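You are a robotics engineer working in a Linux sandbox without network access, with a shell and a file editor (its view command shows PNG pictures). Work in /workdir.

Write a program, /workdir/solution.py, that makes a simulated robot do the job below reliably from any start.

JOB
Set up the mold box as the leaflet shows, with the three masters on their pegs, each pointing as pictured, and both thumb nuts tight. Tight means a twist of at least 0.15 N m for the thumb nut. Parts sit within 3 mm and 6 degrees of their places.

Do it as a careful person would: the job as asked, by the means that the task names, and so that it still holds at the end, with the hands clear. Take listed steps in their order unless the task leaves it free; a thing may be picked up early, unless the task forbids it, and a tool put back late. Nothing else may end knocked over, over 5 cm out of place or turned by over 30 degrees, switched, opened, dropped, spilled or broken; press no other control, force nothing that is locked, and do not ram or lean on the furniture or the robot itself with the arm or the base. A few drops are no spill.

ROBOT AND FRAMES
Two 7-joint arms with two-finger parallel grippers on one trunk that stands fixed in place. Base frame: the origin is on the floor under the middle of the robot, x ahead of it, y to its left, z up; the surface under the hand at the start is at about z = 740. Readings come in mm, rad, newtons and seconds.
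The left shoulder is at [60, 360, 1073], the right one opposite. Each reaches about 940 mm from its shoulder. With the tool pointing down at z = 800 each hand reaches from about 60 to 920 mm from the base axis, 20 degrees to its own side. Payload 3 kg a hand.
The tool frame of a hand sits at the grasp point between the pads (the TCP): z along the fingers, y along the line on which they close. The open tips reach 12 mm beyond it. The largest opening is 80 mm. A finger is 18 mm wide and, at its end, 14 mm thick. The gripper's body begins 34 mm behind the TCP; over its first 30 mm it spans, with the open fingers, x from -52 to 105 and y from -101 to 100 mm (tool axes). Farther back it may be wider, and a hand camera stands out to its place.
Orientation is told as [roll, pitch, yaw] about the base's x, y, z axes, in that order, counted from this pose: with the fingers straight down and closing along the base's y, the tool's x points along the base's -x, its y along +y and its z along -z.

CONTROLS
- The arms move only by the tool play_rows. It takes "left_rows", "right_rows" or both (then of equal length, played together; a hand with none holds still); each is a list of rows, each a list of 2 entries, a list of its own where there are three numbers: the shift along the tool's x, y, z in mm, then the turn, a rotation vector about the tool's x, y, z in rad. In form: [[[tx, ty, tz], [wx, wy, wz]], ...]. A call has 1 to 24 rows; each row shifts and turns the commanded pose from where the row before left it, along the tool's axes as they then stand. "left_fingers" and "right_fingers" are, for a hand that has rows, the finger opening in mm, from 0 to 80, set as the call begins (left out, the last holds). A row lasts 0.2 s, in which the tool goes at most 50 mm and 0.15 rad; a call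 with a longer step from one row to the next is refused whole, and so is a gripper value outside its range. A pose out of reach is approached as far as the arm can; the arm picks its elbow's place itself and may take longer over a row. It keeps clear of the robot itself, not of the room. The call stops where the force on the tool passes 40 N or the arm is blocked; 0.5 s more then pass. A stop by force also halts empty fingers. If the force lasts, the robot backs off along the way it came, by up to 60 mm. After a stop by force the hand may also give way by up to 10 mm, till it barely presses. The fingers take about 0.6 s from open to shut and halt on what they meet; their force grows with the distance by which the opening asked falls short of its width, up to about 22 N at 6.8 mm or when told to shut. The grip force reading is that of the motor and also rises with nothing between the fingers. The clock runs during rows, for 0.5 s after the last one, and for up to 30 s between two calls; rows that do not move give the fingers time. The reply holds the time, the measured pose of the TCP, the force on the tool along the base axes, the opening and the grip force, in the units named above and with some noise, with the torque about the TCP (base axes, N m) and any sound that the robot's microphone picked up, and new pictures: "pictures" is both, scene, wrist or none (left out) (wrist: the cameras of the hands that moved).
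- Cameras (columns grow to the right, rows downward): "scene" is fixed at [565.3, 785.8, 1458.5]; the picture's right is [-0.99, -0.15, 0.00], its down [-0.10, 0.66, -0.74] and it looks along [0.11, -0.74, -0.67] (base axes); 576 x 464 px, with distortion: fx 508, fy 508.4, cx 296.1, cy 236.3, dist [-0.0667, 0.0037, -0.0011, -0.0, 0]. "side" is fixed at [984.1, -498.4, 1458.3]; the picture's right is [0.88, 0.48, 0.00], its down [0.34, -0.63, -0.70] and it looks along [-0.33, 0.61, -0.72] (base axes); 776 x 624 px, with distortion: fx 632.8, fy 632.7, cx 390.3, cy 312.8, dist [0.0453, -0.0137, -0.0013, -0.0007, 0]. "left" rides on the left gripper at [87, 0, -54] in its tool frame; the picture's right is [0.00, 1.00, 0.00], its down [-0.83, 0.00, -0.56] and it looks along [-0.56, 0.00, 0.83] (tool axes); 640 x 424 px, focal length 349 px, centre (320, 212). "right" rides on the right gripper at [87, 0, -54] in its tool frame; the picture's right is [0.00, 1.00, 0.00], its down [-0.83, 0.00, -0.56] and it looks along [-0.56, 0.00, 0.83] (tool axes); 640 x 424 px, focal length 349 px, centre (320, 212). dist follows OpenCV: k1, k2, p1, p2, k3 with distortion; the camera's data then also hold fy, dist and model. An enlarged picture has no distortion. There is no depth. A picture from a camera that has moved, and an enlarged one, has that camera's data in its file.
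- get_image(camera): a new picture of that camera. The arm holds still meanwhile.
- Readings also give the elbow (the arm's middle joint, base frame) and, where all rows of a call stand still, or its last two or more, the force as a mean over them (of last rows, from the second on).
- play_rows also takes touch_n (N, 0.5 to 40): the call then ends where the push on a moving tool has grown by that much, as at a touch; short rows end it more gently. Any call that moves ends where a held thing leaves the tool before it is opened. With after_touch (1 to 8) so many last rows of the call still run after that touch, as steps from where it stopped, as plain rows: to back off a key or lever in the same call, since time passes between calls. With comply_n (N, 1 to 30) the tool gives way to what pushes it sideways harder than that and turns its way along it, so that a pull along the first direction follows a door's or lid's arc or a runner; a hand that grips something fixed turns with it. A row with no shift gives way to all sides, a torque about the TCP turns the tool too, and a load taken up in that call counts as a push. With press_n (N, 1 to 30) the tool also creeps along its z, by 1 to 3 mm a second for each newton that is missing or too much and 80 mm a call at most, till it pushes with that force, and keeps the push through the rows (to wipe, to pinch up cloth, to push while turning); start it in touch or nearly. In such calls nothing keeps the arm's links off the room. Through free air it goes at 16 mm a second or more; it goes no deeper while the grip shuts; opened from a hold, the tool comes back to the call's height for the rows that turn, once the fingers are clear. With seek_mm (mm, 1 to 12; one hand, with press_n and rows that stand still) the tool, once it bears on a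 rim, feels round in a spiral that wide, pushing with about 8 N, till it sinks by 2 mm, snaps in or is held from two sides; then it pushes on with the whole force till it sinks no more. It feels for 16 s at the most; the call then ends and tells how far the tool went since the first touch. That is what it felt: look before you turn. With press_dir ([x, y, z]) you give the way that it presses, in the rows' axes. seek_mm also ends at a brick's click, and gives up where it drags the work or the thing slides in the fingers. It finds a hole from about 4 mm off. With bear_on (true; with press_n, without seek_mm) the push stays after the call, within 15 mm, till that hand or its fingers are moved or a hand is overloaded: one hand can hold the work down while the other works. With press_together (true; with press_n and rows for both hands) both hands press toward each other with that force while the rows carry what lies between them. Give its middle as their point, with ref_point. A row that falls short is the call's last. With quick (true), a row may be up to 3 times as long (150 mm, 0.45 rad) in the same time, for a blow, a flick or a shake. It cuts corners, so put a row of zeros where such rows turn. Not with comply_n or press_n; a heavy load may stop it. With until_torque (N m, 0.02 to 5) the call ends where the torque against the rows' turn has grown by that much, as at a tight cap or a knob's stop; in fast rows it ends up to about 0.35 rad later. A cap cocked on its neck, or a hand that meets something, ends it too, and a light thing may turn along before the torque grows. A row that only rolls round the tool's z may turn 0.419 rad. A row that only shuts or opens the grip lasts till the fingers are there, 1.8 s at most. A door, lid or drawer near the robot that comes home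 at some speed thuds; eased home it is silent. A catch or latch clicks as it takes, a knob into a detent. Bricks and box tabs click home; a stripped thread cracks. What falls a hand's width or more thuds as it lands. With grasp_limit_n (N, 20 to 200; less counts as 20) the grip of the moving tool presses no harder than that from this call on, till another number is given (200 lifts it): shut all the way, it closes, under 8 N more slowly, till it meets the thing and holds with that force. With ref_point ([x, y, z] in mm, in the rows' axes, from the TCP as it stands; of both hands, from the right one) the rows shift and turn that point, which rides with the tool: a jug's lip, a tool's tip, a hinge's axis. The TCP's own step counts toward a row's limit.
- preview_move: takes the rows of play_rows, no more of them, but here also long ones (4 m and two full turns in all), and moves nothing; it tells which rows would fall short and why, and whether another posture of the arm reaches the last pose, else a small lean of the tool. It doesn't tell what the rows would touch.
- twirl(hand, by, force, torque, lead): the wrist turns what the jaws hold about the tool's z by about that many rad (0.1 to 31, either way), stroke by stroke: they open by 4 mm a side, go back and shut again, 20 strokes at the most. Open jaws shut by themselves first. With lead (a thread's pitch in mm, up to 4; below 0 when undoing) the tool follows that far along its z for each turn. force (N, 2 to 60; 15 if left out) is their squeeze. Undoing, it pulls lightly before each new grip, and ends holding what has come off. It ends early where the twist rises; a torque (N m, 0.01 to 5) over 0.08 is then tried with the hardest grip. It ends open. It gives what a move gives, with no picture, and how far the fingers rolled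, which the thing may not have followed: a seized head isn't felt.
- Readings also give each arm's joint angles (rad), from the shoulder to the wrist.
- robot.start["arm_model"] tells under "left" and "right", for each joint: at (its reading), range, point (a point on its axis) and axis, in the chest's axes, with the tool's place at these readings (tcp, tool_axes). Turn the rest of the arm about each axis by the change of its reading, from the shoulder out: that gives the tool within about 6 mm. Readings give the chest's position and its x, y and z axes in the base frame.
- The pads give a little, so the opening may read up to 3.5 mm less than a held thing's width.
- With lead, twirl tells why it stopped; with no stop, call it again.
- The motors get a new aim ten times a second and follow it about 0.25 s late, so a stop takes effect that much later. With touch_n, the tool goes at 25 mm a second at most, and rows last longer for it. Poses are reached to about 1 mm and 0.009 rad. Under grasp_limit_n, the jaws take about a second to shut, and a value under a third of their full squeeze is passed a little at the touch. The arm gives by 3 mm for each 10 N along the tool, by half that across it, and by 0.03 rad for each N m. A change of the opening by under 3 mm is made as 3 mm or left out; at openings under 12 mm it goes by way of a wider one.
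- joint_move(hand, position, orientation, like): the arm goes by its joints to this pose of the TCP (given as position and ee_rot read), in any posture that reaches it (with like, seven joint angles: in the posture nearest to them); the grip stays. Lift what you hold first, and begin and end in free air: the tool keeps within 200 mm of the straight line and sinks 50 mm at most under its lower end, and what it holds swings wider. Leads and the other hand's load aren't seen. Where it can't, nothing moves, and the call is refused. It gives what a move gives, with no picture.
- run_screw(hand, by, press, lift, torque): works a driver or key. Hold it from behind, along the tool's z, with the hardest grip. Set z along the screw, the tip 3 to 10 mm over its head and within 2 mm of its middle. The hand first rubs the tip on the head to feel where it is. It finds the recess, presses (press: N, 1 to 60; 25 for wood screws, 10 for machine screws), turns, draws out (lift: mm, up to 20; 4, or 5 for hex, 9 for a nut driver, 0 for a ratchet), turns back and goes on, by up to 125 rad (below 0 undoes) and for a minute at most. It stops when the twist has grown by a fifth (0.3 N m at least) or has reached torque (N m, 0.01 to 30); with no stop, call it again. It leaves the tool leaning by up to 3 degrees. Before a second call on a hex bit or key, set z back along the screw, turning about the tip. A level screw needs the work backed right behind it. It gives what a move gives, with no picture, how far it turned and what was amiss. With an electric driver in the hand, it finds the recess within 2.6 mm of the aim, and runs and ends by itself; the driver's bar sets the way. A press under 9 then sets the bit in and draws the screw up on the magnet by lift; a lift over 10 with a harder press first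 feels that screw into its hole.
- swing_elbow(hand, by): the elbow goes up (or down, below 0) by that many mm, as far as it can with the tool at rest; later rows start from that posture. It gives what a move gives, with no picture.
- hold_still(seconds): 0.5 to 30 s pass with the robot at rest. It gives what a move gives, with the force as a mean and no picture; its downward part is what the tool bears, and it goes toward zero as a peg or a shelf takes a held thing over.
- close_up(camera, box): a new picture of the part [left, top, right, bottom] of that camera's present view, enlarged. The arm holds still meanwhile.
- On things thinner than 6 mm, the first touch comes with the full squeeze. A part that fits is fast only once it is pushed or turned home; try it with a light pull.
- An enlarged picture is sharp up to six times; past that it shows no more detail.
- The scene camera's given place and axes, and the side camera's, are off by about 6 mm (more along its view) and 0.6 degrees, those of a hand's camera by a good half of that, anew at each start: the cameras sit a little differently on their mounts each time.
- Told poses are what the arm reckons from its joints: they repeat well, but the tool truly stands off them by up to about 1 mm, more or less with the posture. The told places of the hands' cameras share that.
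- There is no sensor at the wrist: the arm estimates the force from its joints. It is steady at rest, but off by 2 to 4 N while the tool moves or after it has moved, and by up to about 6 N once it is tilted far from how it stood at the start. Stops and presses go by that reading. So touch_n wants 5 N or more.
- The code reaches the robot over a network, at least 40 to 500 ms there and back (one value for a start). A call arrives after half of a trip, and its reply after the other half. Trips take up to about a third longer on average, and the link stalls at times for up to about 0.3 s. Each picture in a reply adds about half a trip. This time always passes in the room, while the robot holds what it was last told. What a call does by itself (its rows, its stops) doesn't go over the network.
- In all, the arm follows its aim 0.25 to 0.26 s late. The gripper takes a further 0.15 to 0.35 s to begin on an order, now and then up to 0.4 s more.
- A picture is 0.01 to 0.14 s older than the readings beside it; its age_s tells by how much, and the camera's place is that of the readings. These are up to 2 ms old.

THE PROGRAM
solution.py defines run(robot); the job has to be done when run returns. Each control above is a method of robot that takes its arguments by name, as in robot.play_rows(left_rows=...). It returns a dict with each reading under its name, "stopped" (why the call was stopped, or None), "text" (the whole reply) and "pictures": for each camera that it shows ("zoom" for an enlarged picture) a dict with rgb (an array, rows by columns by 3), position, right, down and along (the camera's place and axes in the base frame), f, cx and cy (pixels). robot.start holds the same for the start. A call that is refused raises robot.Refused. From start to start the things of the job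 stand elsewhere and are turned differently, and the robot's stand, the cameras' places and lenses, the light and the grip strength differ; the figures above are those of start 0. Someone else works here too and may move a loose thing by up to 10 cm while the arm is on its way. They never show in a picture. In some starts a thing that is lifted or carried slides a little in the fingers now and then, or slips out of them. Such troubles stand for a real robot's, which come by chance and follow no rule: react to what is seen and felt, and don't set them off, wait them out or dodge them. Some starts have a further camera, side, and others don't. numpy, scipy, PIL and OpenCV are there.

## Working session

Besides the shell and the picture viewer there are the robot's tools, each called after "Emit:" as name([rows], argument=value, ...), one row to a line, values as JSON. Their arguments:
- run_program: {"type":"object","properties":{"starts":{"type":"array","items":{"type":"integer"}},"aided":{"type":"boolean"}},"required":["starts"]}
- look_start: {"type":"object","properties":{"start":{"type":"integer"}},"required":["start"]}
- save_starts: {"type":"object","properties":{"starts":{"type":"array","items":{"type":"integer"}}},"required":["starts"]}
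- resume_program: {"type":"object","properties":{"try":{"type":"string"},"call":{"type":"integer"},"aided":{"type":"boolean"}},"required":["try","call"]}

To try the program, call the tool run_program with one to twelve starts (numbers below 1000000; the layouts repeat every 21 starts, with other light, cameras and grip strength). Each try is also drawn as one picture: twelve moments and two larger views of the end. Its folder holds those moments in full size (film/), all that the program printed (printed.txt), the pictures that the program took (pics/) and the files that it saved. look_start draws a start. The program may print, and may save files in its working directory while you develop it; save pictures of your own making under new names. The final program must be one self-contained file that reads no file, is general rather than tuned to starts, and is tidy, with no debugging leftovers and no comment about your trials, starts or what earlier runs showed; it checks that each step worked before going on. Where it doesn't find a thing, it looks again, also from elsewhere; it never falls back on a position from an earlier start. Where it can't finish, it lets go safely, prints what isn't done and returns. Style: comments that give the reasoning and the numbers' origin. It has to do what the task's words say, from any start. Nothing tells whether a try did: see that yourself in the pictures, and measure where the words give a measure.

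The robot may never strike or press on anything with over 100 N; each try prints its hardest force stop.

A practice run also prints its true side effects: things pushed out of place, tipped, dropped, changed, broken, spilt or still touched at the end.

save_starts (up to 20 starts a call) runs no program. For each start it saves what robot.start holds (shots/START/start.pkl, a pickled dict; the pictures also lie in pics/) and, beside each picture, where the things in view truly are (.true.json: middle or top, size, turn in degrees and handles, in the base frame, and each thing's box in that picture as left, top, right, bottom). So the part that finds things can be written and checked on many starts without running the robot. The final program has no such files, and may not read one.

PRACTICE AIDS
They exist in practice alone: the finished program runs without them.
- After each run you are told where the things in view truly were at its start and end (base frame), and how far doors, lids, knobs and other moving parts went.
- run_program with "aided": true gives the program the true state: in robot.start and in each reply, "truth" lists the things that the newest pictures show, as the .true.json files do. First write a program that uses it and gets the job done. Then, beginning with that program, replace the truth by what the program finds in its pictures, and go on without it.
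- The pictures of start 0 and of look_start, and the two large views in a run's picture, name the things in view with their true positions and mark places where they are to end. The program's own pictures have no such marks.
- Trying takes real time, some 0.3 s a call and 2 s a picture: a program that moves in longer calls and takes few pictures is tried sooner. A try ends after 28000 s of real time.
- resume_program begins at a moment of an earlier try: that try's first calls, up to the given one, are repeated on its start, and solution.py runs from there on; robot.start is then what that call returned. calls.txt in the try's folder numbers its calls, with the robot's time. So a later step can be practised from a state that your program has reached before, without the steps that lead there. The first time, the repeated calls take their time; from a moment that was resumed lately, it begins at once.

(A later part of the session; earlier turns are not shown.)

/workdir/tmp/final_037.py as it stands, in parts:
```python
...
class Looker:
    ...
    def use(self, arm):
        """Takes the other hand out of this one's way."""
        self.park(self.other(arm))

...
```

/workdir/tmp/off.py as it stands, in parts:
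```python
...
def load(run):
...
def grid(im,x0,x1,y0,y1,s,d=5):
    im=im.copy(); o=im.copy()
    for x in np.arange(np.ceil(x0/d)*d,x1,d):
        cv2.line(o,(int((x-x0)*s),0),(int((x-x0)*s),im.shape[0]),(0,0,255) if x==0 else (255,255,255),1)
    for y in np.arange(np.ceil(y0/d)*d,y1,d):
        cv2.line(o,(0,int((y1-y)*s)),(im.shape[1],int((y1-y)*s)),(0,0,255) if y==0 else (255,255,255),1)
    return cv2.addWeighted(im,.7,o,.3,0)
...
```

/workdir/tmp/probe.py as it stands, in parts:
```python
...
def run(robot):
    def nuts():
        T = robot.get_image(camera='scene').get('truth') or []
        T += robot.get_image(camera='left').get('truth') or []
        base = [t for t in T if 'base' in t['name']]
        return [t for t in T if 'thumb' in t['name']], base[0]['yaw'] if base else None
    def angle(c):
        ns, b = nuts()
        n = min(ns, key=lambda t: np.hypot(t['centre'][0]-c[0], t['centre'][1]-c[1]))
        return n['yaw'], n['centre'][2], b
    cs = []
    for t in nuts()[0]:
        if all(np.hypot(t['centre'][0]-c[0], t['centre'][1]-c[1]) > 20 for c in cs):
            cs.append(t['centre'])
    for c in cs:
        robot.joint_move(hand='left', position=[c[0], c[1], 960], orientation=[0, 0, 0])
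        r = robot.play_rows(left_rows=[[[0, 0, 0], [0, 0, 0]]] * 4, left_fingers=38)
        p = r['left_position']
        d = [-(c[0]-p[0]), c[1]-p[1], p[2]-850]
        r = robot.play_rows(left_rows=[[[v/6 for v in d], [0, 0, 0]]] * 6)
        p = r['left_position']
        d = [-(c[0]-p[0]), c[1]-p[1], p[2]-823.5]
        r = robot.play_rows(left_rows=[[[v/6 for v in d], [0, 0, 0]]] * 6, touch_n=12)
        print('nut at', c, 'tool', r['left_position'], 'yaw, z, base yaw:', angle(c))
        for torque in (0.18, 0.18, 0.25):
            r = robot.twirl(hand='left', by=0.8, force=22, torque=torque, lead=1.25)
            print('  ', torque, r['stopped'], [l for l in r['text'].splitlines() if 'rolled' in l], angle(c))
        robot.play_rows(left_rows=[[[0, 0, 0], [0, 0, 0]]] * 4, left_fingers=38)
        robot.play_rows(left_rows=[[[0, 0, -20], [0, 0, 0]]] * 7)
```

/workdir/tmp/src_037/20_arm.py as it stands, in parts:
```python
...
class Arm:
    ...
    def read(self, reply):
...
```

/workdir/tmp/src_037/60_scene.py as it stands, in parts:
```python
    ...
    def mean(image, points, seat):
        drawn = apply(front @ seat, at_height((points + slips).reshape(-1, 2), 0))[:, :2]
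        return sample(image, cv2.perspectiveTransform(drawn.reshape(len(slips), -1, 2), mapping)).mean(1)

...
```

Emit:
resume_program(try="037_start213", call=497, aided=true)

```text
start 213: the program ran to its end; ended at 1040 s after 36 calls; force stops 0; side effects: none; picture: runs/039_start213/film.png
truly, at the start (base frame, mm): mold base middle [643.0, 49.0, 779.0], turned 6.0 degrees; heart master middle [546.0, -238.0, 748.0], turned -67.0 degrees; star master middle [640.0, -300.0, 748.0], turned 20.0 degrees; drop master middle [700.0, -83.0, 754.0], turned -149.0 degrees; short wall middle [624.0, 290.0, 769.0], turned -90.0 degrees; long wall middle [678.0, 290.0, 769.0], turned -90.0 degrees; clamp bar middle [664.0, -147.0, 758.0], turned 169.0 degrees; short wall middle [732.0, 290.0, 769.0], turned -90.0 degrees; long wall middle [786.0, 290.0, 769.0], turned -90.0 degrees; clamp bar middle [815.0, -274.0, 750.0], turned -164.0 degrees; thumb nut middle [509.0, -178.0, 747.0], turned -28.0 degrees; thumb nut middle [856.0, -218.0, 747.0], turned 158.0 degrees
truly, at the end (base frame, mm): mold base middle [642.0, 47.0, 779.0], turned 5.0 degrees; heart master middle [608.0, 45.0, 764.0], turned 5.0 degrees; star master middle [642.0, 49.0, 764.0], turned 5.0 degrees; drop master middle [676.0, 53.0, 764.0], turned 5.0 degrees; short wall middle [698.0, 52.0, 772.0], turned -85.0 degrees; long wall middle [645.0, 11.0, 772.0], turned 5.0 degrees; clamp bar middle [717.0, 53.0, 799.0], turned -85.0 degrees; short wall middle [587.0, 42.0, 772.0], turned -85.0 degrees; long wall middle [640.0, 83.0, 772.0], turned -175.0 degrees; clamp bar middle [568.0, 40.0, 799.0], turned -85.0 degrees; thumb nut middle [717.0, 54.0,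 813.0], turned 27.0 degrees; thumb nut middle [568.0, 40.0, 813.0], turned 154.0 degrees; leaflet middle [1001.0, 63.0, 873.0], turned -95.0 degrees
nut at [717.0, 54.0, 813.0] tool [717.1, 54.1, 822.7] yaw, z, base yaw: (28.0, 813.0, 5.0)
   0.18 the twist at the wrist rose to the torque asked for ['fingers rolled: 0.017'] (28.0, 813.0, 5.0)
   0.18 the twist at the wrist rose to the torque asked for ['fingers rolled: 0.035'] (27.0, 813.0, 5.0)
   0.25 None ['fingers rolled: 0.803'] (27.0, 813.0, 5.0)
nut at [567.0, 40.0, 813.0] tool [567.4, 39.7, 823.9] yaw, z, base yaw: (154.0, 813.0, 5.0)
   0.18 the twist at the wrist rose to the torque asked for ['fingers rolled: 0.035'] (155.0, 813.0, 5.0)
   0.18 the twist at the wrist rose to the torque asked for ['fingers rolled: 0.017'] (154.0, 813.0, 5.0)
   0.25 the twist at the wrist rose to the torque asked for ['fingers rolled: 0.017'] (154.0, 813.0, 5.0)
```

Emit:
resume_program(try="038_start229", call=471, aided=true)

```text
start 229: the program ran to its end; ended at 986 s after 36 calls; force stops 0; side effects: none; picture: runs/040_start229/film.png
truly, at the start (base frame, mm): mold base middle [618.0, 199.0, 779.0], turned -171.0 degrees; heart master middle [525.0, -102.0, 748.0], turned 124.0 degrees; star master middle [532.0, 314.0, 748.0], turned -10.0 degrees; drop master middle [526.0, 7.0, 748.0], turned 139.0 degrees; short wall middle [624.0, 440.0, 769.0], turned -90.0 degrees; long wall middle [678.0, 440.0, 769.0], turned -90.0 degrees; clamp bar middle [701.0, -161.0, 751.0], turned 51.0 degrees; short wall middle [732.0, 440.0, 769.0], turned -90.0 degrees; long wall middle [786.0, 440.0, 769.0], turned -90.0 degrees; clamp bar middle [793.0, 201.0, 747.0], turned -78.0 degrees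; thumb nut middle [772.0, 110.0, 747.0], turned 79.0 degrees; thumb nut middle [719.0, 34.0, 755.0], turned 42.0 degrees
truly, at the end (base frame, mm): mold base middle [617.0, 200.0, 779.0], turned -171.0 degrees; heart master middle [651.0, 205.0, 764.0], turned -171.0 degrees; star master middle [618.0, 198.0, 764.0], turned -171.0 degrees; drop master middle [584.0, 192.0, 764.0], turned -172.0 degrees; short wall middle [673.0, 209.0, 772.0], turned -81.0 degrees; long wall middle [623.0, 165.0, 772.0], turned 9.0 degrees; clamp bar middle [544.0, 188.0, 799.0], turned 99.0 degrees; short wall middle [562.0, 191.0, 772.0], turned -81.0 degrees; long wall middle [612.0, 235.0, 772.0], turned -171.0 degrees; clamp bar middle [692.0, 212.0, 799.0], turned -81.0 degrees; thumb nut middle [543.0, 188.0, 813.0], turned 154.0 degrees; thumb nut middle [691.0, 211.0, 813.0], turned 103.0 degrees; leaflet middle [1019.0, 183.0, 873.0], turned -104.0 degrees
nut at [543.0, 188.0, 813.0] tool [543.0, 188.7, 823.7] yaw, z, base yaw: (154.0, 813.0, -171.0)
   0.18 the twist at the wrist rose to the torque asked for ['fingers rolled: 0.035'] (154.0, 813.0, -171.0)
   0.18 the twist at the wrist rose to the torque asked for ['fingers rolled: 0.0'] (154.0, 813.0, -171.0)
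   0.25 None ['fingers rolled: 0.803'] (154.0, 813.0, -171.0)
nut at [691.0, 211.0, 813.0] tool [690.5, 211.7, 823.4] yaw, z, base yaw: (103.0, 813.0, -171.0)
   0.18 the twist at the wrist rose to the torque asked for ['fingers rolled: 0.175'] (103.0, 813.0, -171.0)
   0.18 the twist at the wrist rose to the torque asked for ['fingers rolled: 0.017'] (103.0, 813.0, -171.0)
   0.25 the twist at the wrist rose to the torque asked for ['fingers rolled: 0.0'] (103.0, 813.0, -171.0)
```

Emit:
resume_program(try="038_start226", call=530, aided=true)

```text
start 226: the program ran to its end; ended at 1030 s after 36 calls; force stops 0; side effects: none; picture: runs/041_start226/film.png
truly, at the start (base frame, mm): mold base middle [590.0, 180.0, 779.0], turned -13.0 degrees; heart master middle [767.0, 57.0, 756.0], turned -116.0 degrees; star master middle [871.0, -51.0, 748.0], turned 48.0 degrees; drop master middle [818.0, 0.0, 753.0], turned 179.0 degrees; short wall middle [624.0, 440.0, 769.0], turned -90.0 degrees; long wall middle [678.0, 440.0, 769.0], turned -90.0 degrees; clamp bar middle [563.0, -4.0, 747.0], turned 95.0 degrees; short wall middle [732.0, 440.0, 769.0], turned -90.0 degrees; long wall middle [786.0, 440.0, 769.0], turned -90.0 degrees; clamp bar middle [677.0, -143.0, 751.0], turned 47.0 degrees; thumb nut middle [705.0, -24.0, 755.0], turned 73.0 degrees; thumb nut middle [766.0, 108.0, 747.0], turned -156.0 degrees
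truly, at the end (base frame, mm): mold base middle [588.0, 180.0, 779.0], turned -14.0 degrees; heart master middle [556.0, 188.0, 764.0], turned -14.0 degrees; star master middle [589.0, 181.0, 764.0], turned -14.0 degrees; drop master middle [622.0, 175.0, 764.0], turned -14.0 degrees; short wall middle [643.0, 167.0, 772.0], turned -104.0 degrees; long wall middle [597.0, 215.0, 772.0], turned -14.0 degrees; clamp bar middle [660.0, 162.0, 799.0], turned 76.0 degrees; short wall middle [534.0, 193.0, 772.0], turned -104.0 degrees; long wall middle [580.0, 145.0, 772.0], turned -14.0 degrees; clamp bar middle [516.0, 198.0, 799.0], turned 77.0 degrees; thumb nut middle [661.0, 162.0, 813.0], turned 108.0 degrees; thumb nut middle [515.0, 198.0, 813.0], turned -156.0 degrees
nut at [661.0, 162.0, 813.0] tool [660.8, 162.1, 824.0] yaw, z, base yaw: (109.0, 813.0, -14.0)
   0.18 the twist at the wrist rose to the torque asked for ['fingers rolled: 0.035'] (110.0, 813.0, -14.0)
   0.18 the twist at the wrist rose to the torque asked for ['fingers rolled: 0.017'] (109.0, 813.0, -14.0)
   0.25 None ['fingers rolled: 0.803'] (108.0, 813.0, -14.0)
nut at [515.0, 197.0, 813.0] tool [514.8, 197.4, 823.9] yaw, z, base yaw: (-154.0, 813.0, -14.0)
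   0.18 None ['fingers rolled: 0.803'] (-155.0, 813.0, -14.0)
   0.18 None ['fingers rolled: 0.803'] (-156.0, 813.0, -14.0)
   0.25 None ['fingers rolled: 0.803'] (-156.0, 813.0, -14.0)
```

```bash
cd /workdir && python - <<'EOF'
s=open('tmp/probe.py').read()
a=s.index("        for torque in (0.18"); b=s.index("        robot.play_rows(left_rows=[[[0, 0, 0], [0, 0, 0]]] * 4, left_fingers=38)\n        robot.play_rows(left_rows=[[[0, 0, -20]")
new='''        runs = []
        for opening in (38, 0):
            robot.play_rows(left_rows=[[[0, 0, 0], [0, 0, 0]]] * 4, left_fingers=38)
            robot.play_rows(left_rows=[[[0, 0, 0], [0, 0, -0.1]]] * (2 if opening else 10))
            robot.play_rows(left_rows=[[[0, 0, 0], [0, 0, 0.1]]] * 2)
            robot.play_rows(left_rows=[[[0, 0, 0], [0, 0, 0]]] * 5, left_fingers=opening)
            runs.append([robot.play_rows(left_rows=[[[0, 0, 0], [0, 0, 0.025]]] * 2)['left_wrist_torque'][2] for _ in range(16)])
        print('   open', np.round(runs[0], 2).tolist())
        print('   shut', np.round(runs[1], 2).tolist())
        d = np.subtract(runs[1], runs[0])
        print('   difference: median %.2f, peak of 3-step mean %.2f' % (np.median(d), np.convolve(d, np.ones(3) / 3, 'valid').max()), angle(c))
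'''
open('tmp/probe2.py','w').write(s[:a]+new+s[b:])
EOF
cp tmp/probe2.py solution.py
```

```text
(no output)
```

Emit:
resume_program(try="038_start226", call=530, aided=true)

```text
start 226: the program ran to its end; ended at 1052 s after 102 calls; force stops 0; side effects: none; picture: runs/042_start226/film.png
truly, at the start (base frame, mm): mold base middle [590.0, 180.0, 779.0], turned -13.0 degrees; heart master middle [767.0, 57.0, 756.0], turned -116.0 degrees; star master middle [871.0, -51.0, 748.0], turned 48.0 degrees; drop master middle [818.0, 0.0, 753.0], turned 179.0 degrees; short wall middle [624.0, 440.0, 769.0], turned -90.0 degrees; long wall middle [678.0, 440.0, 769.0], turned -90.0 degrees; clamp bar middle [563.0, -4.0, 747.0], turned 95.0 degrees; short wall middle [732.0, 440.0, 769.0], turned -90.0 degrees; long wall middle [786.0, 440.0, 769.0], turned -90.0 degrees; clamp bar middle [677.0, -143.0, 751.0], turned 47.0 degrees; thumb nut middle [705.0, -24.0, 755.0], turned 73.0 degrees; thumb nut middle [766.0, 108.0, 747.0], turned -156.0 degrees
truly, at the end (base frame, mm): mold base middle [588.0, 180.0, 779.0], turned -13.0 degrees; heart master middle [556.0, 188.0, 764.0], turned -14.0 degrees; star master middle [589.0, 182.0, 764.0], turned -13.0 degrees; drop master middle [622.0, 175.0, 764.0], turned -14.0 degrees; short wall middle [643.0, 167.0, 772.0], turned -103.0 degrees; long wall middle [597.0, 215.0, 772.0], turned -13.0 degrees; clamp bar middle [661.0, 163.0, 799.0], turned 76.0 degrees; short wall middle [534.0, 193.0, 772.0], turned -103.0 degrees; long wall middle [580.0, 145.0, 772.0], turned -13.0 degrees; clamp bar middle [516.0, 197.0, 799.0], turned 77.0 degrees; thumb nut middle [661.0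, 163.0, 813.0], turned 102.0 degrees; thumb nut middle [515.0, 197.0, 813.0], turned -159.0 degrees
nut at [661.0, 162.0, 813.0] tool [660.8, 162.1, 824.0] yaw, z, base yaw: (109.0, 813.0, -14.0)
   open [0.15, 0.11, 0.09, 0.08, 0.23, 0.13, 0.12, 0.08, 0.13, 0.08, 0.07, 0.08, 0.07, 0.05, 0.08, 0.09]
   shut [0.22, 0.34, 0.44, 0.46, 0.42, 0.59, 0.44, 0.48, 0.35, 0.26, 0.27, 0.25, 0.28, 0.15, 0.06, -0.02]
   difference: median 0.21, peak of 3-step mean 0.39 (102.0, 813.0, -13.0)
nut at [515.0, 197.0, 813.0] tool [515.3, 196.8, 824.4] yaw, z, base yaw: (-154.0, 813.0, -13.0)
   open [-0.01, 0.12, 0.13, 0.06, 0.06, 0.14, 0.04, 0.06, 0.1, 0.02, 0.06, 0.02, 0.14, 0.23, 0.18, 0.13]
   shut [0.57, 0.39, 0.34, 0.23, 0.26, 0.25, 0.25, 0.17, 0.13, 0.07, 0.11, 0.1, 0.0, -0.11, -0.16, 0.09]
   difference: median 0.10, peak of 3-step mean 0.35 (-159.0, 813.0, -13.0)
```

```bash
cd /workdir && head -3 solution.py && cp tmp/final_037.py solution.py && cmp solution.py runs/037_start212/solution.py && cmp solution.py runs/038_start232/solution.py && echo "restored: identical to the tested build" && wc -l solution.py && cat tmp/probe2.py && ls runs | tail -5
```

```text
import math
import numpy as np
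def run(robot):
restored: identical to the tested build
2584 solution.py
import math
import numpy as np
def run(robot):
    def nuts():
        T = robot.get_image(camera='scene').get('truth') or []
        T += robot.get_image(camera='left').get('truth') or []
        base = [t for t in T if 'base' in t['name']]
        return [t for t in T if 'thumb' in t['name']], base[0]['yaw'] if base else None
    def angle(c):
        ns, b = nuts()
        n = min(ns, key=lambda t: np.hypot(t['centre'][0]-c[0], t['centre'][1]-c[1]))
        return n['yaw'], n['centre'][2], b
    cs = []
    for t in nuts()[0]:
        if all(np.hypot(t['centre'][0]-c[0], t['centre'][1]-c[1]) > 20 for c in cs):
            cs.append(t['centre'])
    for c in cs:
        robot.joint_move(hand='left', position=[c[0], c[1], 960], orientation=[0, 0, 0])
        r = robot.play_rows(left_rows=[[[0, 0, 0], [0, 0, 0]]] * 4, left_fingers=38)
        p = r['left_position']
        d = [-(c[0]-p[0]), c[1]-p[1], p[2]-850]
        r = robot.play_rows(left_rows=[[[v/6 for v in d], [0, 0, 0]]] * 6)
        p = r['left_position']
        d = [-(c[0]-p[0]), c[1]-p[1], p[2]-823.5]
        r = robot.play_rows(left_rows=[[[v/6 for v in d], [0, 0, 0]]] * 6, touch_n=12)
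        print('nut at', c, 'tool', r['left_position'], 'yaw, z, base yaw:', angle(c))
        runs = []
        for opening in (38, 0):
            robot.play_rows(left_rows=[[[0, 0, 0], [0, 0, 0]]] * 4, left_fingers=38)
            robot.play_rows(left_rows=[[[0, 0, 0], [0, 0, -0.1]]] * (2 if opening else 10))
            robot.play_rows(left_rows=[[[0, 0, 0], [0, 0, 0.1]]] * 2)
            robot.play_rows(left_rows=[[[0, 0, 0], [0, 0, 0]]] * 5, left_fingers=opening)
            runs.append([robot.play_rows(left_rows=[[[0, 0, 0], [0, 0, 0.025]]] * 2)['left_wrist_torque'][2] for _ in range(16)])
        print('   open', np.round(runs[0], 2).tolist())
        print('   shut', np.round(runs[1], 2).tolist())
        d = np.subtract(runs[1], runs[0])
        print('   difference: median %.2f, peak of 3-step mean %.2f' % (np.median(d), np.convolve(d, np.ones(3) / 3, 'valid').max()), angle(c))
        robot.play_rows(left_rows=[[[0, 0, 0], [0, 0, 0]]] * 4, left_fingers=38)
        robot.play_rows(left_rows=[[[0, 0, -20], [0, 0, 0]]] * 7)
038_start232
039_start213
040_start229
041_start226
042_start226
```

```bash
cd /workdir && python - <<'EOF'
s=open('tmp/probe2.py').read()
a=s.index("        runs = []"); b=s.index("        robot.play_rows(left_rows=[[[0, 0, 0], [0, 0, 0]]] * 4, left_fingers=38)\n        robot.play_rows(left_rows=[[[0, 0, -20]")
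new='''        def yaw():
            T = [t for t in robot.get_image(camera='left').get('truth') or [] if 'thumb' in t['name']]
            return min(T, key=lambda t: np.hypot(t['centre'][0]-c[0], t['centre'][1]-c[1]))['yaw'] if T else None
        N, STEP = 14, 0.02
        runs, yaws = [], []
        for opening in (38, 0):
            robot.play_rows(left_rows=[[[0, 0, 0], [0, 0, 0]]] * 4, left_fingers=38)
            robot.play_rows(left_rows=[[[0, 0, 0], [0, 0, -0.1]]] * 2 + [[[0, 0, 0], [0, 0, -STEP * N / 4]]] * (0 if opening else 4))
            robot.play_rows(left_rows=[[[0, 0, 0], [0, 0, 0.1]]] * 2)
            robot.play_rows(left_rows=[[[0, 0, 0], [0, 0, 0]]] * 5, left_fingers=opening)
            if not opening:
                print('   gripped, nut yaw', yaw())
            run = []
            for _ in range(N):
                run.append(robot.play_rows(left_rows=[[[0, 0, 0], [0, 0, STEP]]] + [[[0, 0, 0], [0, 0, 0]]] * 3)['left_wrist_torque'][2])
                if not opening:
                    yaws.append(yaw())
            runs.append(run)
        print('   open', np.round(runs[0], 2).tolist())
        print('   net ', np.round(np.array(runs[1]) - np.mean(runs[0]), 2).tolist())
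        print('   yaw ', yaws)
        robot.play_rows(left_rows=[[[0, 0, 0], [0, 0, 0]]] * 4, left_fingers=38)
        print('   let go, nut yaw', yaw())
'''
open('tmp/probe3.py','w').write(s[:a]+new+s[b:])
EOF
cp tmp/probe3.py solution.py && python -c "import ast;ast.parse(open('/workdir/solution.py').read())" && echo ok
```

```text
ok
```

Emit:
resume_program(try="038_start226", call=530, aided=true)

```text
start 226: the program ran to its end; ended at 1075 s after 124 calls; force stops 0; side effects: none; picture: runs/043_start226/film.png
truly, at the start (base frame, mm): mold base middle [590.0, 180.0, 779.0], turned -13.0 degrees; heart master middle [767.0, 57.0, 756.0], turned -116.0 degrees; star master middle [871.0, -51.0, 748.0], turned 48.0 degrees; drop master middle [818.0, 0.0, 753.0], turned 179.0 degrees; short wall middle [624.0, 440.0, 769.0], turned -90.0 degrees; long wall middle [678.0, 440.0, 769.0], turned -90.0 degrees; clamp bar middle [563.0, -4.0, 747.0], turned 95.0 degrees; short wall middle [732.0, 440.0, 769.0], turned -90.0 degrees; long wall middle [786.0, 440.0, 769.0], turned -90.0 degrees; clamp bar middle [677.0, -143.0, 751.0], turned 47.0 degrees; thumb nut middle [705.0, -24.0, 755.0], turned 73.0 degrees; thumb nut middle [766.0, 108.0, 747.0], turned -156.0 degrees
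truly, at the end (base frame, mm): mold base middle [588.0, 180.0, 779.0], turned -13.0 degrees; heart master middle [556.0, 188.0, 764.0], turned -14.0 degrees; star master middle [589.0, 182.0, 764.0], turned -13.0 degrees; drop master middle [622.0, 175.0, 764.0], turned -14.0 degrees; short wall middle [643.0, 167.0, 772.0], turned -103.0 degrees; long wall middle [597.0, 215.0, 772.0], turned -13.0 degrees; clamp bar middle [661.0, 163.0, 799.0], turned 76.0 degrees; short wall middle [534.0, 193.0, 772.0], turned -103.0 degrees; long wall middle [580.0, 145.0, 772.0], turned -13.0 degrees; clamp bar middle [516.0, 197.0, 799.0], turned 77.0 degrees; thumb nut middle [661.0, 163.0, 813.0], turned 100.0 degrees; thumb nut middle [515.0, 197.0, 813.0], turned -168.0 degrees
nut at [661.0, 162.0, 813.0] tool [660.8, 162.1, 824.0] yaw, z, base yaw: (109.0, 813.0, -14.0)
   gripped, nut yaw 110.0
   open [0.18, 0.18, 0.24, 0.24, 0.22, 0.22, 0.24, 0.25, 0.16, 0.15, 0.13, 0.15, 0.16, 0.16]
   net  [-0.1, 0.03, 0.18, 0.12, 0.15, 0.14, 0.22, 0.1, 0.24, 0.33, 0.29, 0.25, 0.26, 0.26]
   yaw  [110.0, 110.0, 110.0, 109.0, 109.0, 108.0, 107.0, 106.0, 105.0, 104.0, 103.0, 102.0, 101.0, 100.0]
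   let go, nut yaw 100.0
nut at [515.0, 197.0, 813.0] tool [515.1, 197.0, 824.0] yaw, z, base yaw: (-154.0, 813.0, -13.0)
   gripped, nut yaw -154.0
   open [0.23, 0.22, 0.19, 0.13, 0.21, 0.26, 0.23, 0.23, 0.16, 0.19, 0.23, 0.17, 0.18, 0.18]
   net  [0.27, 0.28, 0.29, 0.27, 0.21, 0.22, 0.21, 0.19, 0.21, 0.15, 0.17, 0.1, 0.25, 0.18]
   yaw  [-155.0, -157.0, -158.0, -159.0, -160.0, -161.0, -162.0, -163.0, -164.0, -165.0, -166.0, -166.0, -167.0, -168.0]
   let go, nut yaw -168.0
```

```bash
cd /workdir && cp tmp/final_037.py solution.py && grep -n "def tighten" -A62 src/88_job.py | grep -n "DBG"; grep -h "TIGHT\| resist\| stroke " runs/029_start200/log.txt runs/029_start201/log.txt runs/030_start205/log.txt 2>/dev/null | cut -c1-260 | head -70; cat src/05_dbg.py | cut -c1-220; tail -n 60 runs/038_start226/calls.txt
```

```text
26:311-            log("  stroke %.1f" % run, fmt(arm.at)[:19], arm.opening, arm.force, arm.torque[2])  #DBG
47:332-                log("  TIGHT", openings, np.round(twists[1:], 2).tolist())  #DBG
49:334-        log("  free", openings, np.round(twists[1:], 2).tolist())  #DBG
[857]   stroke 4.0 (664.7 157.1 822.8  23.9 [ 3.8 -2.3  0.8] -0.18
[868]   stroke 7.8 (663.2 157.5 822.7  22.9 [-3.5 -0.7  1.1] -0.17
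[879]   stroke 11.7 (663.5 157.5 822.8  24.2 [-3.2  0.1  0.4] -0.2
[888]   stroke 11.9 (664.7 157.7 823.4  22.6 [ 1.6 -1.4 -0.2] -0.01
[911]   stroke 12.8 (665.1 157.0 823.4  24.2 [-0.3 -1.6  1.4] 0.16
[936]   stroke 14.8 (664.5 156.5 822.9  22.6 [ 0.3 -1.4  0. ] 0.02
[962]   stroke 18.7 (664.0 157.4 823.5  23.9 [-2.5  2.2  3.6] 0.02
[973]   stroke 22.6 (664.6 157.5 823.5  22.6 [-0.2  1.4 -0.4] -0.04
[983]   stroke 23.1 (665.1 158.0 822.8  24.2 [0.4 1.4 0.3] -0.06
[1005]   stroke 23.9 (664.3 157.6 822.7  24.2 [ 0.2 -0.6  1. ] -0.13
[1027]   stroke 24.2 (664.7 158.2 823.2  24.2 [-0.8 -3.3  1.9] -0.18
[1039]   TIGHT [24.2, 23.7, 22.6, 22.6, 22.6, 22.6, 22.6, 22.6, 22.6, 23.4, 23.9] [-0.21, -0.14, 0.01, 0.04, 0.06, 0.0, 0.17, 0.32, 0.24, 0.11]
[1102]   stroke 4.2 (519.2 196.3 822.3  23.9 [-3.9 -0.5  2.9] 0.0
[1111]   stroke 4.6 (520.3 196.0 823.0  22.9 [-1.6  0.4  0. ] -0.13
[1135]   stroke 8.7 (519.2 195.7 822.7  22.9 [-2.6  0.4 -0.3] -0.07
[1145]   stroke 9.8 (520.0 195.5 822.9  24.2 [2.5 0.2 1.5] -0.05
[1169]   stroke 13.9 (519.8 195.7 822.4  24.2 [ 0.5 -2.6  0.5] -0.03
[1181]   stroke 17.8 (519.3 196.1 822.8  22.6 [-0.5 -0.6  0.8] 0.01
[1194]   stroke 21.7 (519.8 195.9 822.4  24.2 [ 0.2 -1.4  2. ] -0.28
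[1205]   stroke 25.6 (519.4 195.9 821.9  22.6 [-2.7  0.8  1. ] -0.18
[1218]   stroke 28.1 (519.6 195.8 822.7  24.2 [-1.   2.8  1.8] -0.31
[1246]   stroke 29.7 (519.9 195.3 823.0  22.6 [ 0.8 -0.5  2. ] -0.28
[1248]   TIGHT [22.6, 22.6, 23.7] [0.16, 0.15]
import pickle, time, traceback  #DBG
def log(*a):  #DBG
    with open('log.txt', 'a') as fh: print(f'[{CLOCK[0]:.0f}]', *a, file=fh)  #DBG
CLOCK = [0]; SEEN = []; ONLY = ()  #DBG
def said(reply):  #DBG
    keys = ('clock', 'left_', 'right_', 'chest', 'left joints allow', 'right joints allow')  #DBG
    return ' | '.join(l for l in reply['text'].splitlines() if l.strip() and not l.startswith(keys))[:330]  #DBG
def keep(view, reply):  #DBG
    view.truth = reply.get('truth'); view.number = len(SEEN); SEEN.append(1)  #DBG
    d = {k: v for k, v in view.__dict__.items() if k not in ('rgb', 'cache')}  #DBG
    d['png'] = cv2.imencode('.jpg', view.rgb.astype(np.uint8), [1, 97, cv2.IMWRITE_JPEG_SAMPLING_FACTOR, cv2.IMWRITE_JPEG_SAMPLING_FACTOR_444])[1]  #DBG
    with open('views.pkl', 'ab') as fh: pickle.dump(d, fh)  #DBG
    return view  #DBG
def note(tag, view, **kw):  #DBG
    with open('notes.pkl', 'ab') as fh: pickle.dump(dict(tag=tag, number=view.number, **kw), fh)  #DBG
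def fmt(p, ref=None):  #DBG
    d = difference(p, np.eye(4) if ref is None else ref)  #DBG
    return '(%.1f %.1f %.1f | %.1f %.1f %.1f)' % (*d[:3], *(d[3:] / DEG))  #DBG
def versus(kind, place, view):  #DBG
    c = apply(place, kind.middle if kind is not BASE else (0, 0, 23.5))  #DBG
    T = [t for t in view.truth or [] if getattr(kind, 'name', 'base') in t['name']]  #DBG
    if not T: return ''  #DBG
    t = min(T, key=lambda t: np.linalg.norm(c - t['centre']))  #DBG
    return 'true-est %s dyaw %.0f tilt %s' % ((t['centre'] - c).round(1).tolist(), wrap(t['yaw'] * DEG - heading(place)) / DEG, t['tilt'])  #DBG
def score(robot):  #DBG
    T = robot.get_image(camera='scene').get('truth')  #DBG
    if not T: return  #DBG
    B = [t for t in T if 'base' in t['name']]  #DBG
    if not B: return log('SCORE no base')  #DBG
    back = inverse(pose((*B[0]['centre'][:2], BASE_TOP), about_z(B[0]['yaw'] * DEG))); bad = []; n = 0  #DBG
    want = {'heart': (34, 0, 8, 0, 360), 'star': (0, 0, 8, 0, 72), 'drop': (34, 2.2, 8, 0, 360), 'short': (56, 0, 16, 90, 180), 'long': (0, 36, 16, 0, 180), 'clamp': (75, 0, 42.5, 90, 180), 'thumb': (75, 0, 56.5, 0, 1)} 
    for t in T:  #DBG
        w = want.get(t['name'].split()[0])  #DBG
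        if w:  #DBG
            n += 1; c = np.abs(apply(back, t['centre'])); a = wrap(t['yaw'] - B[0]['yaw'] - w[3], w[4])  #DBG
            if np.abs(c[:2] - w[:2]).max() > 2.6 or abs(c[2] - w[2]) > 1.1 or abs(a) > 5 or t['tilt'] > 3: bad.append((t['name'], (c - w[:3]).round(1).tolist(), a, t['tilt']))  #DBG
    log('SCORE', 'BAD' if bad else 'ok', n, bad)  #DBG
PRE, LAST = 0, 99  #DBG
class Resumed:  #DBG
    def __init__(self, robot):  #DBG
        self.robot = robot; self.start = dict(robot.start); self.start['pictures'] = {}  #DBG
        for n in ('left', 'right'): self.start['pictures'][n] = robot.get_image(camera=n)['pictures'][n]  #DBG
        self.start['arm_model'] = {n: dict(point=[[60.0, 360.0 * s, 0.0]], axis={6: [0, 0, s]}, range={6: [-3.64774, 2.07694]}) for n, s in (('left', 1), ('right', -1))}  #DBG
        self.start.update({k: v for k, v in robot.hold_still(seconds=0.5).items() if k != 'pictures'})  #DBG
    def __getattr__(self, name): return getattr(self.robot, name)  #DBG
def preset(job, drawn):  #DBG
    sc = job.scene; job.done = job.steps(drawn)[:PRE]; sc.seated = list(job.done)  #DBG
    sc.loose = [p for p in sc.loose if p.kind not in MASTERS + WALLS and not np.all(np.abs(apply(inverse(sc.base), p.middle)[:2]) < (110, 76))]  #DBG
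    for kind in WALLS[::-1]:  #DBG
        if sc.missing(kind): sc.last_seen[kind] = sc.rack[:3, 3] + (0, 0, 20); job.search(kind)  #DBG
    log('preset', [(p.kind.name, p.middle.round()) for p in sc.loose])  #DBG
HINT = None  #DBG
def built(base):  #DBG
    job = Job.__new__(Job); job.scene = sc = Scene.__new__(Scene); sc.base = base  #DBG
    sc.seated = job.steps({k: np.eye(4) for k in MASTERS})[3:PRE]  #DBG
    return sc.box()  #DBG
471 819.8 s play_rows
472 822.7 s play_rows
473 824.6 s play_rows
474 827.7 s play_rows
475 828.6 s play_rows
476 830.4 s play_rows
477 834.9 s play_rows
478 836.6 s play_rows
479 839.6 s play_rows
480 840.5 s play_rows
481 842.4 s play_rows
482 846.5 s play_rows
483 848.3 s play_rows
484 851.3 s play_rows
485 852.2 s play_rows
486 854.0 s play_rows
487 856.9 s play_rows
488 859.0 s play_rows
489 862.2 s play_rows
490 863.1 s play_rows
491 864.9 s play_rows
492 868.8 s play_rows
493 870.9 s play_rows
494 874.0 s play_rows
495 874.9 s play_rows
496 876.7 s play_rows
497 881.5 s play_rows
498 883.1 s play_rows
499 886.0 s play_rows
500 886.8 s play_rows
501 888.7 s play_rows
502 893.4 s play_rows
503 894.4 s play_rows
504 895.5 s play_rows
505 896.6 s play_rows
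506 897.7 s play_rows
507 898.9 s play_rows
508 899.9 s play_rows
509 901.0 s play_rows
510 902.1 s play_rows
511 903.2 s play_rows
512 904.2 s play_rows
513 905.3 s play_rows
514 906.4 s play_rows
515 908.7 s play_rows
516 911.6 s play_rows
517 912.4 s play_rows
518 914.3 s play_rows
519 916.0 s play_rows
520 917.0 s play_rows
521 918.1 s play_rows
522 919.2 s play_rows
523 920.2 s play_rows
524 922.1 s play_rows
525 923.4 s play_rows
526 924.7 s play_rows
527 924.8 s get_image
528 928.1 s play_rows
529 928.3 s get_image
530 931.9 s play_rows
```

```bash
cd /workdir && grep -ho "grip_force[^,]*" runs/029_start20*/log.txt | head -3; cat > tmp/probe4.py <<'EOF'
import pickle
import numpy as np
Z = [[0, 0, 0], [0, 0, 0]]
def run(robot):
    T = (robot.get_image(camera='scene').get('truth') or []) + (robot.get_image(camera='left').get('truth') or [])
    cs = []
    for t in T:
        if 'thumb' in t['name'] and all(np.hypot(t['centre'][0]-c[0], t['centre'][1]-c[1]) > 20 for c in cs):
            cs.append(t['centre'])
    out = []
    for c in cs:
        def yaw():
            T = [t for t in robot.get_image(camera='left').get('truth') or [] if 'thumb' in t['name']]
            return min(T, key=lambda t: np.hypot(t['centre'][0]-c[0], t['centre'][1]-c[1]))['yaw']
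        def roll(a, step=0.2):
            n = max(1, int(np.ceil(abs(a) / step)))
            return robot.play_rows(left_rows=[[[0, 0, 0], [0, 0, a / n]]] * n)
        def fingers(o):
            return robot.play_rows(left_rows=[Z] * 5, left_fingers=o)
        def ramp(tag, n, step, look):
            for k in range(n):
                r = robot.play_rows(left_rows=[[[0, 0, 0], [0, 0, step]], Z])
                out.append(dict(nut=c, tag=tag, k=k, tq=r['left_wrist_torque'][2], op=r['left_gripper_width'], gf=r['left_grip_force'],
                                tool=np.degrees(r['left_ee_rot'][2]), yaw=yaw() if look and k % 3 == 2 else None))
        robot.joint_move(hand='left', position=[c[0], c[1], 960], orientation=[0, 0, 0])
        r = fingers(38)
        for z in (850, 823.5):
            p = r['left_position']
            r = robot.play_rows(left_rows=[[[-(c[0]-p[0]) / 6, (c[1]-p[1]) / 6, (p[2]-z) / 6], [0, 0, 0]]] * 6)
        y0 = yaw()
        # find the flats by the opening
        widths = []
        for k in range(6):
            widths.append(fingers(0)['left_gripper_width']); fingers(38); roll(-0.131)
        print('nut', c, 'yaw', y0, 'widths', widths, 'yaw now', yaw())
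        roll(0.131 * (6 - int(np.argmin(widths))))
        r = fingers(0)
        print('  grip force', r['left_grip_force'], 'opening', r['left_gripper_width'], 'yaw', yaw())
        roll(-2.0, 0.05)
        print('  undone to', yaw())
        fingers(38); roll(-0.2); roll(0.2); ramp('open', 50, 0.05, False); roll(-2.7); roll(0.2)
        fingers(0); ramp('shut', 66, 0.05, True)
        fingers(38)
        print('  end', yaw())
        out.append(dict(nut=c, tag='y0', yaw=y0))
        roll(-1.3)
        robot.play_rows(left_rows=[[[0, 0, -20], [0, 0, 0]]] * 7)
    pickle.dump(out, open('curve.pkl', 'wb'))
EOF
cp tmp/probe4.py solution.py
```

```text
grep: runs/029_start20*/log.txt: No such file or directory
```

Emit:
resume_program(try="038_start226", call=530, aided=true)

```text
start 226: the program crashed; ended at 976 s after 30 calls; force stops 0; side effects: mould nut is still touched; picture: runs/044_start226/film.png
truly, at the start (base frame, mm): mold base middle [590.0, 180.0, 779.0], turned -13.0 degrees; heart master middle [767.0, 57.0, 756.0], turned -116.0 degrees; star master middle [871.0, -51.0, 748.0], turned 48.0 degrees; drop master middle [818.0, 0.0, 753.0], turned 179.0 degrees; short wall middle [624.0, 440.0, 769.0], turned -90.0 degrees; long wall middle [678.0, 440.0, 769.0], turned -90.0 degrees; clamp bar middle [563.0, -4.0, 747.0], turned 95.0 degrees; short wall middle [732.0, 440.0, 769.0], turned -90.0 degrees; long wall middle [786.0, 440.0, 769.0], turned -90.0 degrees; clamp bar middle [677.0, -143.0, 751.0], turned 47.0 degrees; thumb nut middle [705.0, -24.0, 755.0], turned 73.0 degrees; thumb nut middle [766.0, 108.0, 747.0], turned -156.0 degrees
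truly, at the end (base frame, mm): mold base middle [588.0, 180.0, 779.0], turned -13.0 degrees; heart master middle [556.0, 188.0, 764.0], turned -14.0 degrees; star master middle [589.0, 182.0, 764.0], turned -13.0 degrees; drop master middle [622.0, 175.0, 764.0], turned -14.0 degrees; short wall middle [643.0, 167.0, 772.0], turned -104.0 degrees; long wall middle [597.0, 215.0, 772.0], turned -13.0 degrees; clamp bar middle [660.0, 162.0, 799.0], turned 76.0 degrees; short wall middle [534.0, 193.0, 772.0], turned -103.0 degrees; long wall middle [580.0, 145.0, 772.0], turned -13.0 degrees; clamp bar middle [516.0, 197.0, 799.0], turned 77.0 degrees; thumb nut middle [661.0, 163.0, 813.0], turned 110.0 degrees; thumb nut middle [515.0, 197.0, 813.0], turned -154.0 degrees; leaflet middle [1002.0, 229.0, 873.0], turned -105.0 degrees
nut [661.0, 162.0, 813.0] yaw 109.0 widths [22.6, 23.4, 23.9, 23.9, 23.6, 22.8] yaw now 110.0
  grip force 41.0 opening 22.6 yaw 110.0
Traceback (most recent call last):
  File "solution.py", line 39, in run
    roll(-2.0, 0.05)
    ~~~~^^^^^^^^^^^^
  File "solution.py", line 17, in roll
    return robot.play_rows(left_rows=[[[0, 0, 0], [0, 0, a / n]]] * n)
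           ~~~~~~~~~~~~~~~^^^^^^^^^^^^^^^^^^^^^^^^^^^^^^^^^^^^^^^^^^^^
Refused: the rows must be a list of 1 to 24 entries
```

```bash
cd /workdir && python - <<'EOF'
s=open('tmp/probe4.py').read()
a="            return robot.play_rows(left_rows=[[[0, 0, 0], [0, 0, a / n]]] * n)\n"
b="            for first in range(0, n, 24):\n                robot.play_rows(left_rows=[[[0, 0, 0], [0, 0, a / n]]] * min(24, n - first))\n"
assert a in s
open('tmp/probe4.py','w').write(s.replace(a,b))
EOF
cp tmp/probe4.py solution.py && cmp tmp/final_037.py runs/038_start232/solution.py && echo "backup intact"
```

```text
backup intact
```

Emit:
resume_program(try="038_start226", call=530, aided=true)

```text
start 226: the program ran to its end; ended at 1335 s after 358 calls; force stops 0; side effects: none; picture: runs/045_start226/film.png
truly, at the start (base frame, mm): mold base middle [590.0, 180.0, 779.0], turned -13.0 degrees; heart master middle [767.0, 57.0, 756.0], turned -116.0 degrees; star master middle [871.0, -51.0, 748.0], turned 48.0 degrees; drop master middle [818.0, 0.0, 753.0], turned 179.0 degrees; short wall middle [624.0, 440.0, 769.0], turned -90.0 degrees; long wall middle [678.0, 440.0, 769.0], turned -90.0 degrees; clamp bar middle [563.0, -4.0, 747.0], turned 95.0 degrees; short wall middle [732.0, 440.0, 769.0], turned -90.0 degrees; long wall middle [786.0, 440.0, 769.0], turned -90.0 degrees; clamp bar middle [677.0, -143.0, 751.0], turned 47.0 degrees; thumb nut middle [705.0, -24.0, 755.0], turned 73.0 degrees; thumb nut middle [766.0, 108.0, 747.0], turned -156.0 degrees
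truly, at the end (base frame, mm): mold base middle [588.0, 180.0, 779.0], turned -13.0 degrees; heart master middle [555.0, 188.0, 764.0], turned -14.0 degrees; star master middle [589.0, 181.0, 764.0], turned -13.0 degrees; drop master middle [622.0, 175.0, 764.0], turned -14.0 degrees; short wall middle [642.0, 167.0, 772.0], turned -104.0 degrees; long wall middle [596.0, 215.0, 772.0], turned -13.0 degrees; clamp bar middle [660.0, 162.0, 799.0], turned 76.0 degrees; short wall middle [534.0, 193.0, 772.0], turned -103.0 degrees; long wall middle [580.0, 145.0, 772.0], turned -14.0 degrees; clamp bar middle [515.0, 197.0, 799.0], turned 77.0 degrees; thumb nut middle [661.0, 162.0, 813.0], turned 100.0 degrees; thumb nut middle [515.0, 197.0, 813.0], turned -163.0 degrees
nut [661.0, 162.0, 813.0] yaw 109.0 widths [22.6, 23.4, 23.9, 23.9, 23.6, 22.8] yaw now 110.0
  grip force 41.0 opening 22.6 yaw 110.0
  undone to -135.0
  end 100.0
nut [515.0, 197.0, 813.0] yaw -154.0 widths [22.6, 22.7, 23.5, 23.9, 23.9, 23.5] yaw now -154.0
  grip force 40.7 opening 22.6 yaw -154.0
  undone to -45.0
  end -163.0
```

```bash
cd /workdir && cp tmp/final_037.py solution.py && cat > tmp/curve.py <<'EOF'
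import pickle,sys,numpy as np
import matplotlib; matplotlib.use('Agg'); import matplotlib.pyplot as plt
D=pickle.load(open(sys.argv[1]+'/curve.pkl','rb'))
nuts=sorted({tuple(d['nut']) for d in D})
fig,ax=plt.subplots(3,2,figsize=(14,10))
for j,n in enumerate(nuts):
    E=[d for d in D if tuple(d['nut'])==n]; y0=[d['yaw'] for d in E if d['tag']=='y0'][0]
    for tag in('open','shut'):
        F=[d for d in E if d['tag']==tag]
        ax[0,j].plot([d['k']*2.865 for d in F],[d['tq'] for d in F],'.-',label=tag)
    ax[1,j].plot([d['k']*2.865 for d in F],[d['op'] for d in F],'.-')
    G=[d for d in F if d['yaw'] is not None]
    ax[2,j].plot([d['k']*2.865 for d in G],[(y0-d['yaw']+180)%360-180 for d in G],'.-')
    for a in ax[:,j]: a.grid()
    ax[0,j].legend(); ax[0,j].set_title('twist'); ax[1,j].set_title('opening'); ax[2,j].set_title('nut angle past where the job left it')
plt.tight_layout(); plt.savefig('tmp/curve.png',dpi=80)
EOF
python tmp/curve.py runs/045_start226 2>&1 | tail -3; python - <<'EOF'
import pickle,numpy as np
D=pickle.load(open('/workdir/runs/045_start226/curve.pkl','rb'))
for n in sorted({tuple(d['nut']) for d in D}):
    E=[d for d in D if tuple(d['nut'])==n]; y0=[d['yaw'] for d in E if d['tag']=='y0'][0]
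    o=np.array([d['tq'] for d in E if d['tag']=='open']); F=[d for d in E if d['tag']=='shut']
    print(n,'open mean %.3f sd %.3f'%(o.mean(),o.std()))
    for k in range(0,66,3):
        print('  tool %4.0f nut %5.0f  shut %.2f open %s  op %s'%((k+3)*2.865,(y0-F[k+2]['yaw']+180)%360-180,np.mean([f['tq'] for f in F[k:k+3]]),'%.2f'%o[k:k+3].mean() if k<50 else '-',[f['op'] for f in F[k:k+3]]))
EOF
```

```text
    import matplotlib; matplotlib.use('Agg'); import matplotlib.pyplot as plt
    ^^^^^^^^^^^^^^^^^
ModuleNotFoundError: No module named 'matplotlib'
(515.0, 197.0, 813.0) open mean 0.105 sd 0.080
  tool    9 nut  -102  shut 0.21 open 0.07  op [22.4, 22.4, 22.4]
  tool   17 nut   -93  shut 0.12 open 0.12  op [22.4, 22.4, 22.4]
  tool   26 nut   -84  shut 0.05 open 0.09  op [22.4, 22.4, 22.4]
  tool   34 nut   -76  shut 0.03 open 0.04  op [22.4, 22.4, 22.4]
  tool   43 nut   -68  shut 0.20 open 0.07  op [22.4, 22.4, 22.4]
  tool   52 nut   -59  shut 0.21 open 0.10  op [22.4, 22.4, 22.4]
  tool   60 nut   -50  shut 0.12 open 0.08  op [22.4, 22.4, 22.4]
  tool   69 nut   -42  shut 0.13 open 0.04  op [22.4, 22.4, 22.4]
  tool   77 nut   -34  shut 0.05 open 0.19  op [22.4, 22.4, 22.4]
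  tool   86 nut   -26  shut 0.24 open 0.22  op [22.4, 22.4, 22.4]
  tool   95 nut   -18  shut 0.21 open 0.10  op [22.4, 22.4, 22.4]
  tool  103 nut   -10  shut 0.24 open 0.07  op [22.4, 22.6, 22.6]
  tool  112 nut    -3  shut 0.37 open 0.16  op [22.6, 22.6, 22.6]
  tool  120 nut     2  shut 0.31 open 0.20  op [22.6, 22.8, 23.0]
  tool  129 nut     4  shut 0.30 open 0.12  op [23.2, 23.5, 23.6]
  tool  138 nut     4  shut 0.20 open -0.02  op [23.8, 23.9, 24.0]
  tool  146 nut     5  shut 0.11 open 0.12  op [24.0, 23.9, 23.8]
  tool  155 nut     4  shut 0.11 open -  op [23.5, 23.3, 22.9]
  tool  163 nut     4  shut 0.29 open -  op [22.6, 22.4, 22.6]
  tool  172 nut     7  shut 0.45 open -  op [22.7, 22.9, 23.1]
  tool  180 nut     9  shut 0.26 open -  op [23.4, 23.6, 23.8]
  tool  189 nut     9  shut 0.21 open -  op [23.9, 24.0, 24.0]
(661.0, 162.0, 813.0) open mean 0.124 sd 0.069
  tool    9 nut  -109  shut 0.16 open 0.09  op [22.4, 22.4, 22.4]
  tool   17 nut  -100  shut 0.03 open 0.12  op [22.4, 22.4, 22.4]
  tool   26 nut   -92  shut 0.06 open 0.15  op [22.4, 22.4, 22.4]
  tool   34 nut   -83  shut 0.12 open 0.11  op [22.4, 22.4, 22.4]
  tool   43 nut   -74  shut 0.19 open 0.13  op [22.4, 22.4, 22.4]
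  tool   52 nut   -66  shut 0.08 open 0.24  op [22.4, 22.4, 22.4]
  tool   60 nut   -58  shut 0.19 open 0.20  op [22.4, 22.4, 22.4]
  tool   69 nut   -49  shut 0.18 open 0.19  op [22.4, 22.4, 22.4]
  tool   77 nut   -41  shut 0.21 open 0.20  op [22.4, 22.4, 22.4]
  tool   86 nut   -32  shut 0.18 open 0.14  op [22.4, 22.4, 22.4]
  tool   95 nut   -24  shut 0.36 open 0.12  op [22.4, 22.4, 22.4]
  tool  103 nut   -16  shut 0.31 open 0.11  op [22.4, 22.4, 22.4]
  tool  112 nut    -9  shut 0.35 open 0.03  op [22.4, 22.6, 22.6]
  tool  120 nut    -1  shut 0.49 open 0.06  op [22.6, 22.6, 22.6]
  tool  129 nut     3  shut 0.49 open 0.04  op [22.6, 22.8, 23.0]
  tool  138 nut     5  shut 0.26 open 0.09  op [23.3, 23.5, 23.6]
  tool  146 nut     6  shut 0.20 open 0.08  op [23.8, 23.9, 24.0]
  tool  155 nut     6  shut 0.10 open -  op [24.0, 23.9, 23.6]
  tool  163 nut     4  shut -0.10 open -  op [23.5, 23.1, 22.7]
  tool  172 nut     5  shut 0.31 open -  op [22.4, 22.4, 22.6]
  tool  180 nut     8  shut 0.41 open -  op [22.7, 22.9, 23.2]
  tool  189 nut     9  shut 0.35 open -  op [23.4, 23.6, 23.8]
```

```bash
cd /workdir && cat > tmp/curve.py <<'EOF'
import pickle,sys,numpy as np
rng=np.random.default_rng(0)
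for run in sys.argv[1:]:
    D=pickle.load(open(run+'/curve.pkl','rb'))
    for n in sorted({tuple(d['nut']) for d in D}):
        E=[d for d in D if tuple(d['nut'])==n]; y0=[d['yaw'] for d in E if d['tag']=='y0'][0]
        F=[d for d in E if d['tag']=='shut']; ks=[d['k'] for d in F if d['yaw'] is not None]
        ang=np.interp(range(len(F)),ks,[(y0-F[k]['yaw']+180)%360-180 for k in ks])
        tq=np.array([d['tq'] for d in F]); op=np.array([d['op'] for d in F])
        slip=np.flatnonzero((op>op.min()+0.45)&(ang>-30))[0]   # the pads begin to be forced open
        a,t=ang[:slip+1],tq[:slip+1]; o=np.array([d['tq'] for d in E if d['tag']=='open'])
        def fit(a,t,o):
            best=None
            for s in range(-80,-3):
                A=np.r_[np.c_[np.ones(len(a)),np.maximum(0,a-s)],np.c_[np.ones(len(o)),np.zeros(len(o))]]; y=np.r_[t,o]
                c=np.linalg.lstsq(A,y,rcond=None)[0]; e=np.sum((A@c-y)**2)
                if best is None or e<best[0]: best=(e,s,c[1],-s*c[1],A@c,y)
            return best
        e,s,k,t0,m,y=fit(a,t,o); res=y-m; B=[]
        for _ in range(150):   # block bootstrap: neighbouring readings err alike
            r=np.concatenate([np.roll(res,rng.integers(len(res)))[:4] for _ in range(len(res)//4+1)])[:len(res)]
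            B.append(fit(a,(m+r)[:len(a)],(m+r)[len(a):])[3])
        print(run,n[:2],'grip %.0f'%np.median([d['gf'] for d in F]),'rise begins %d deg, slope %.4f/deg, twist where the job left it %.2f +- %.2f N m'%(s,k,t0,np.std(B)))
EOF
python tmp/curve.py runs/045_start226; cmp solution.py tmp/final_037.py && echo "real program in place"
```

```text
runs/045_start226 (515.0, 197.0) grip 41 rise begins -39 deg, slope 0.0059/deg, twist where the job left it 0.23 +- 0.05 N m
runs/045_start226 (661.0, 162.0) grip 41 rise begins -56 deg, slope 0.0062/deg, twist where the job left it 0.35 +- 0.03 N m
real program in place
```

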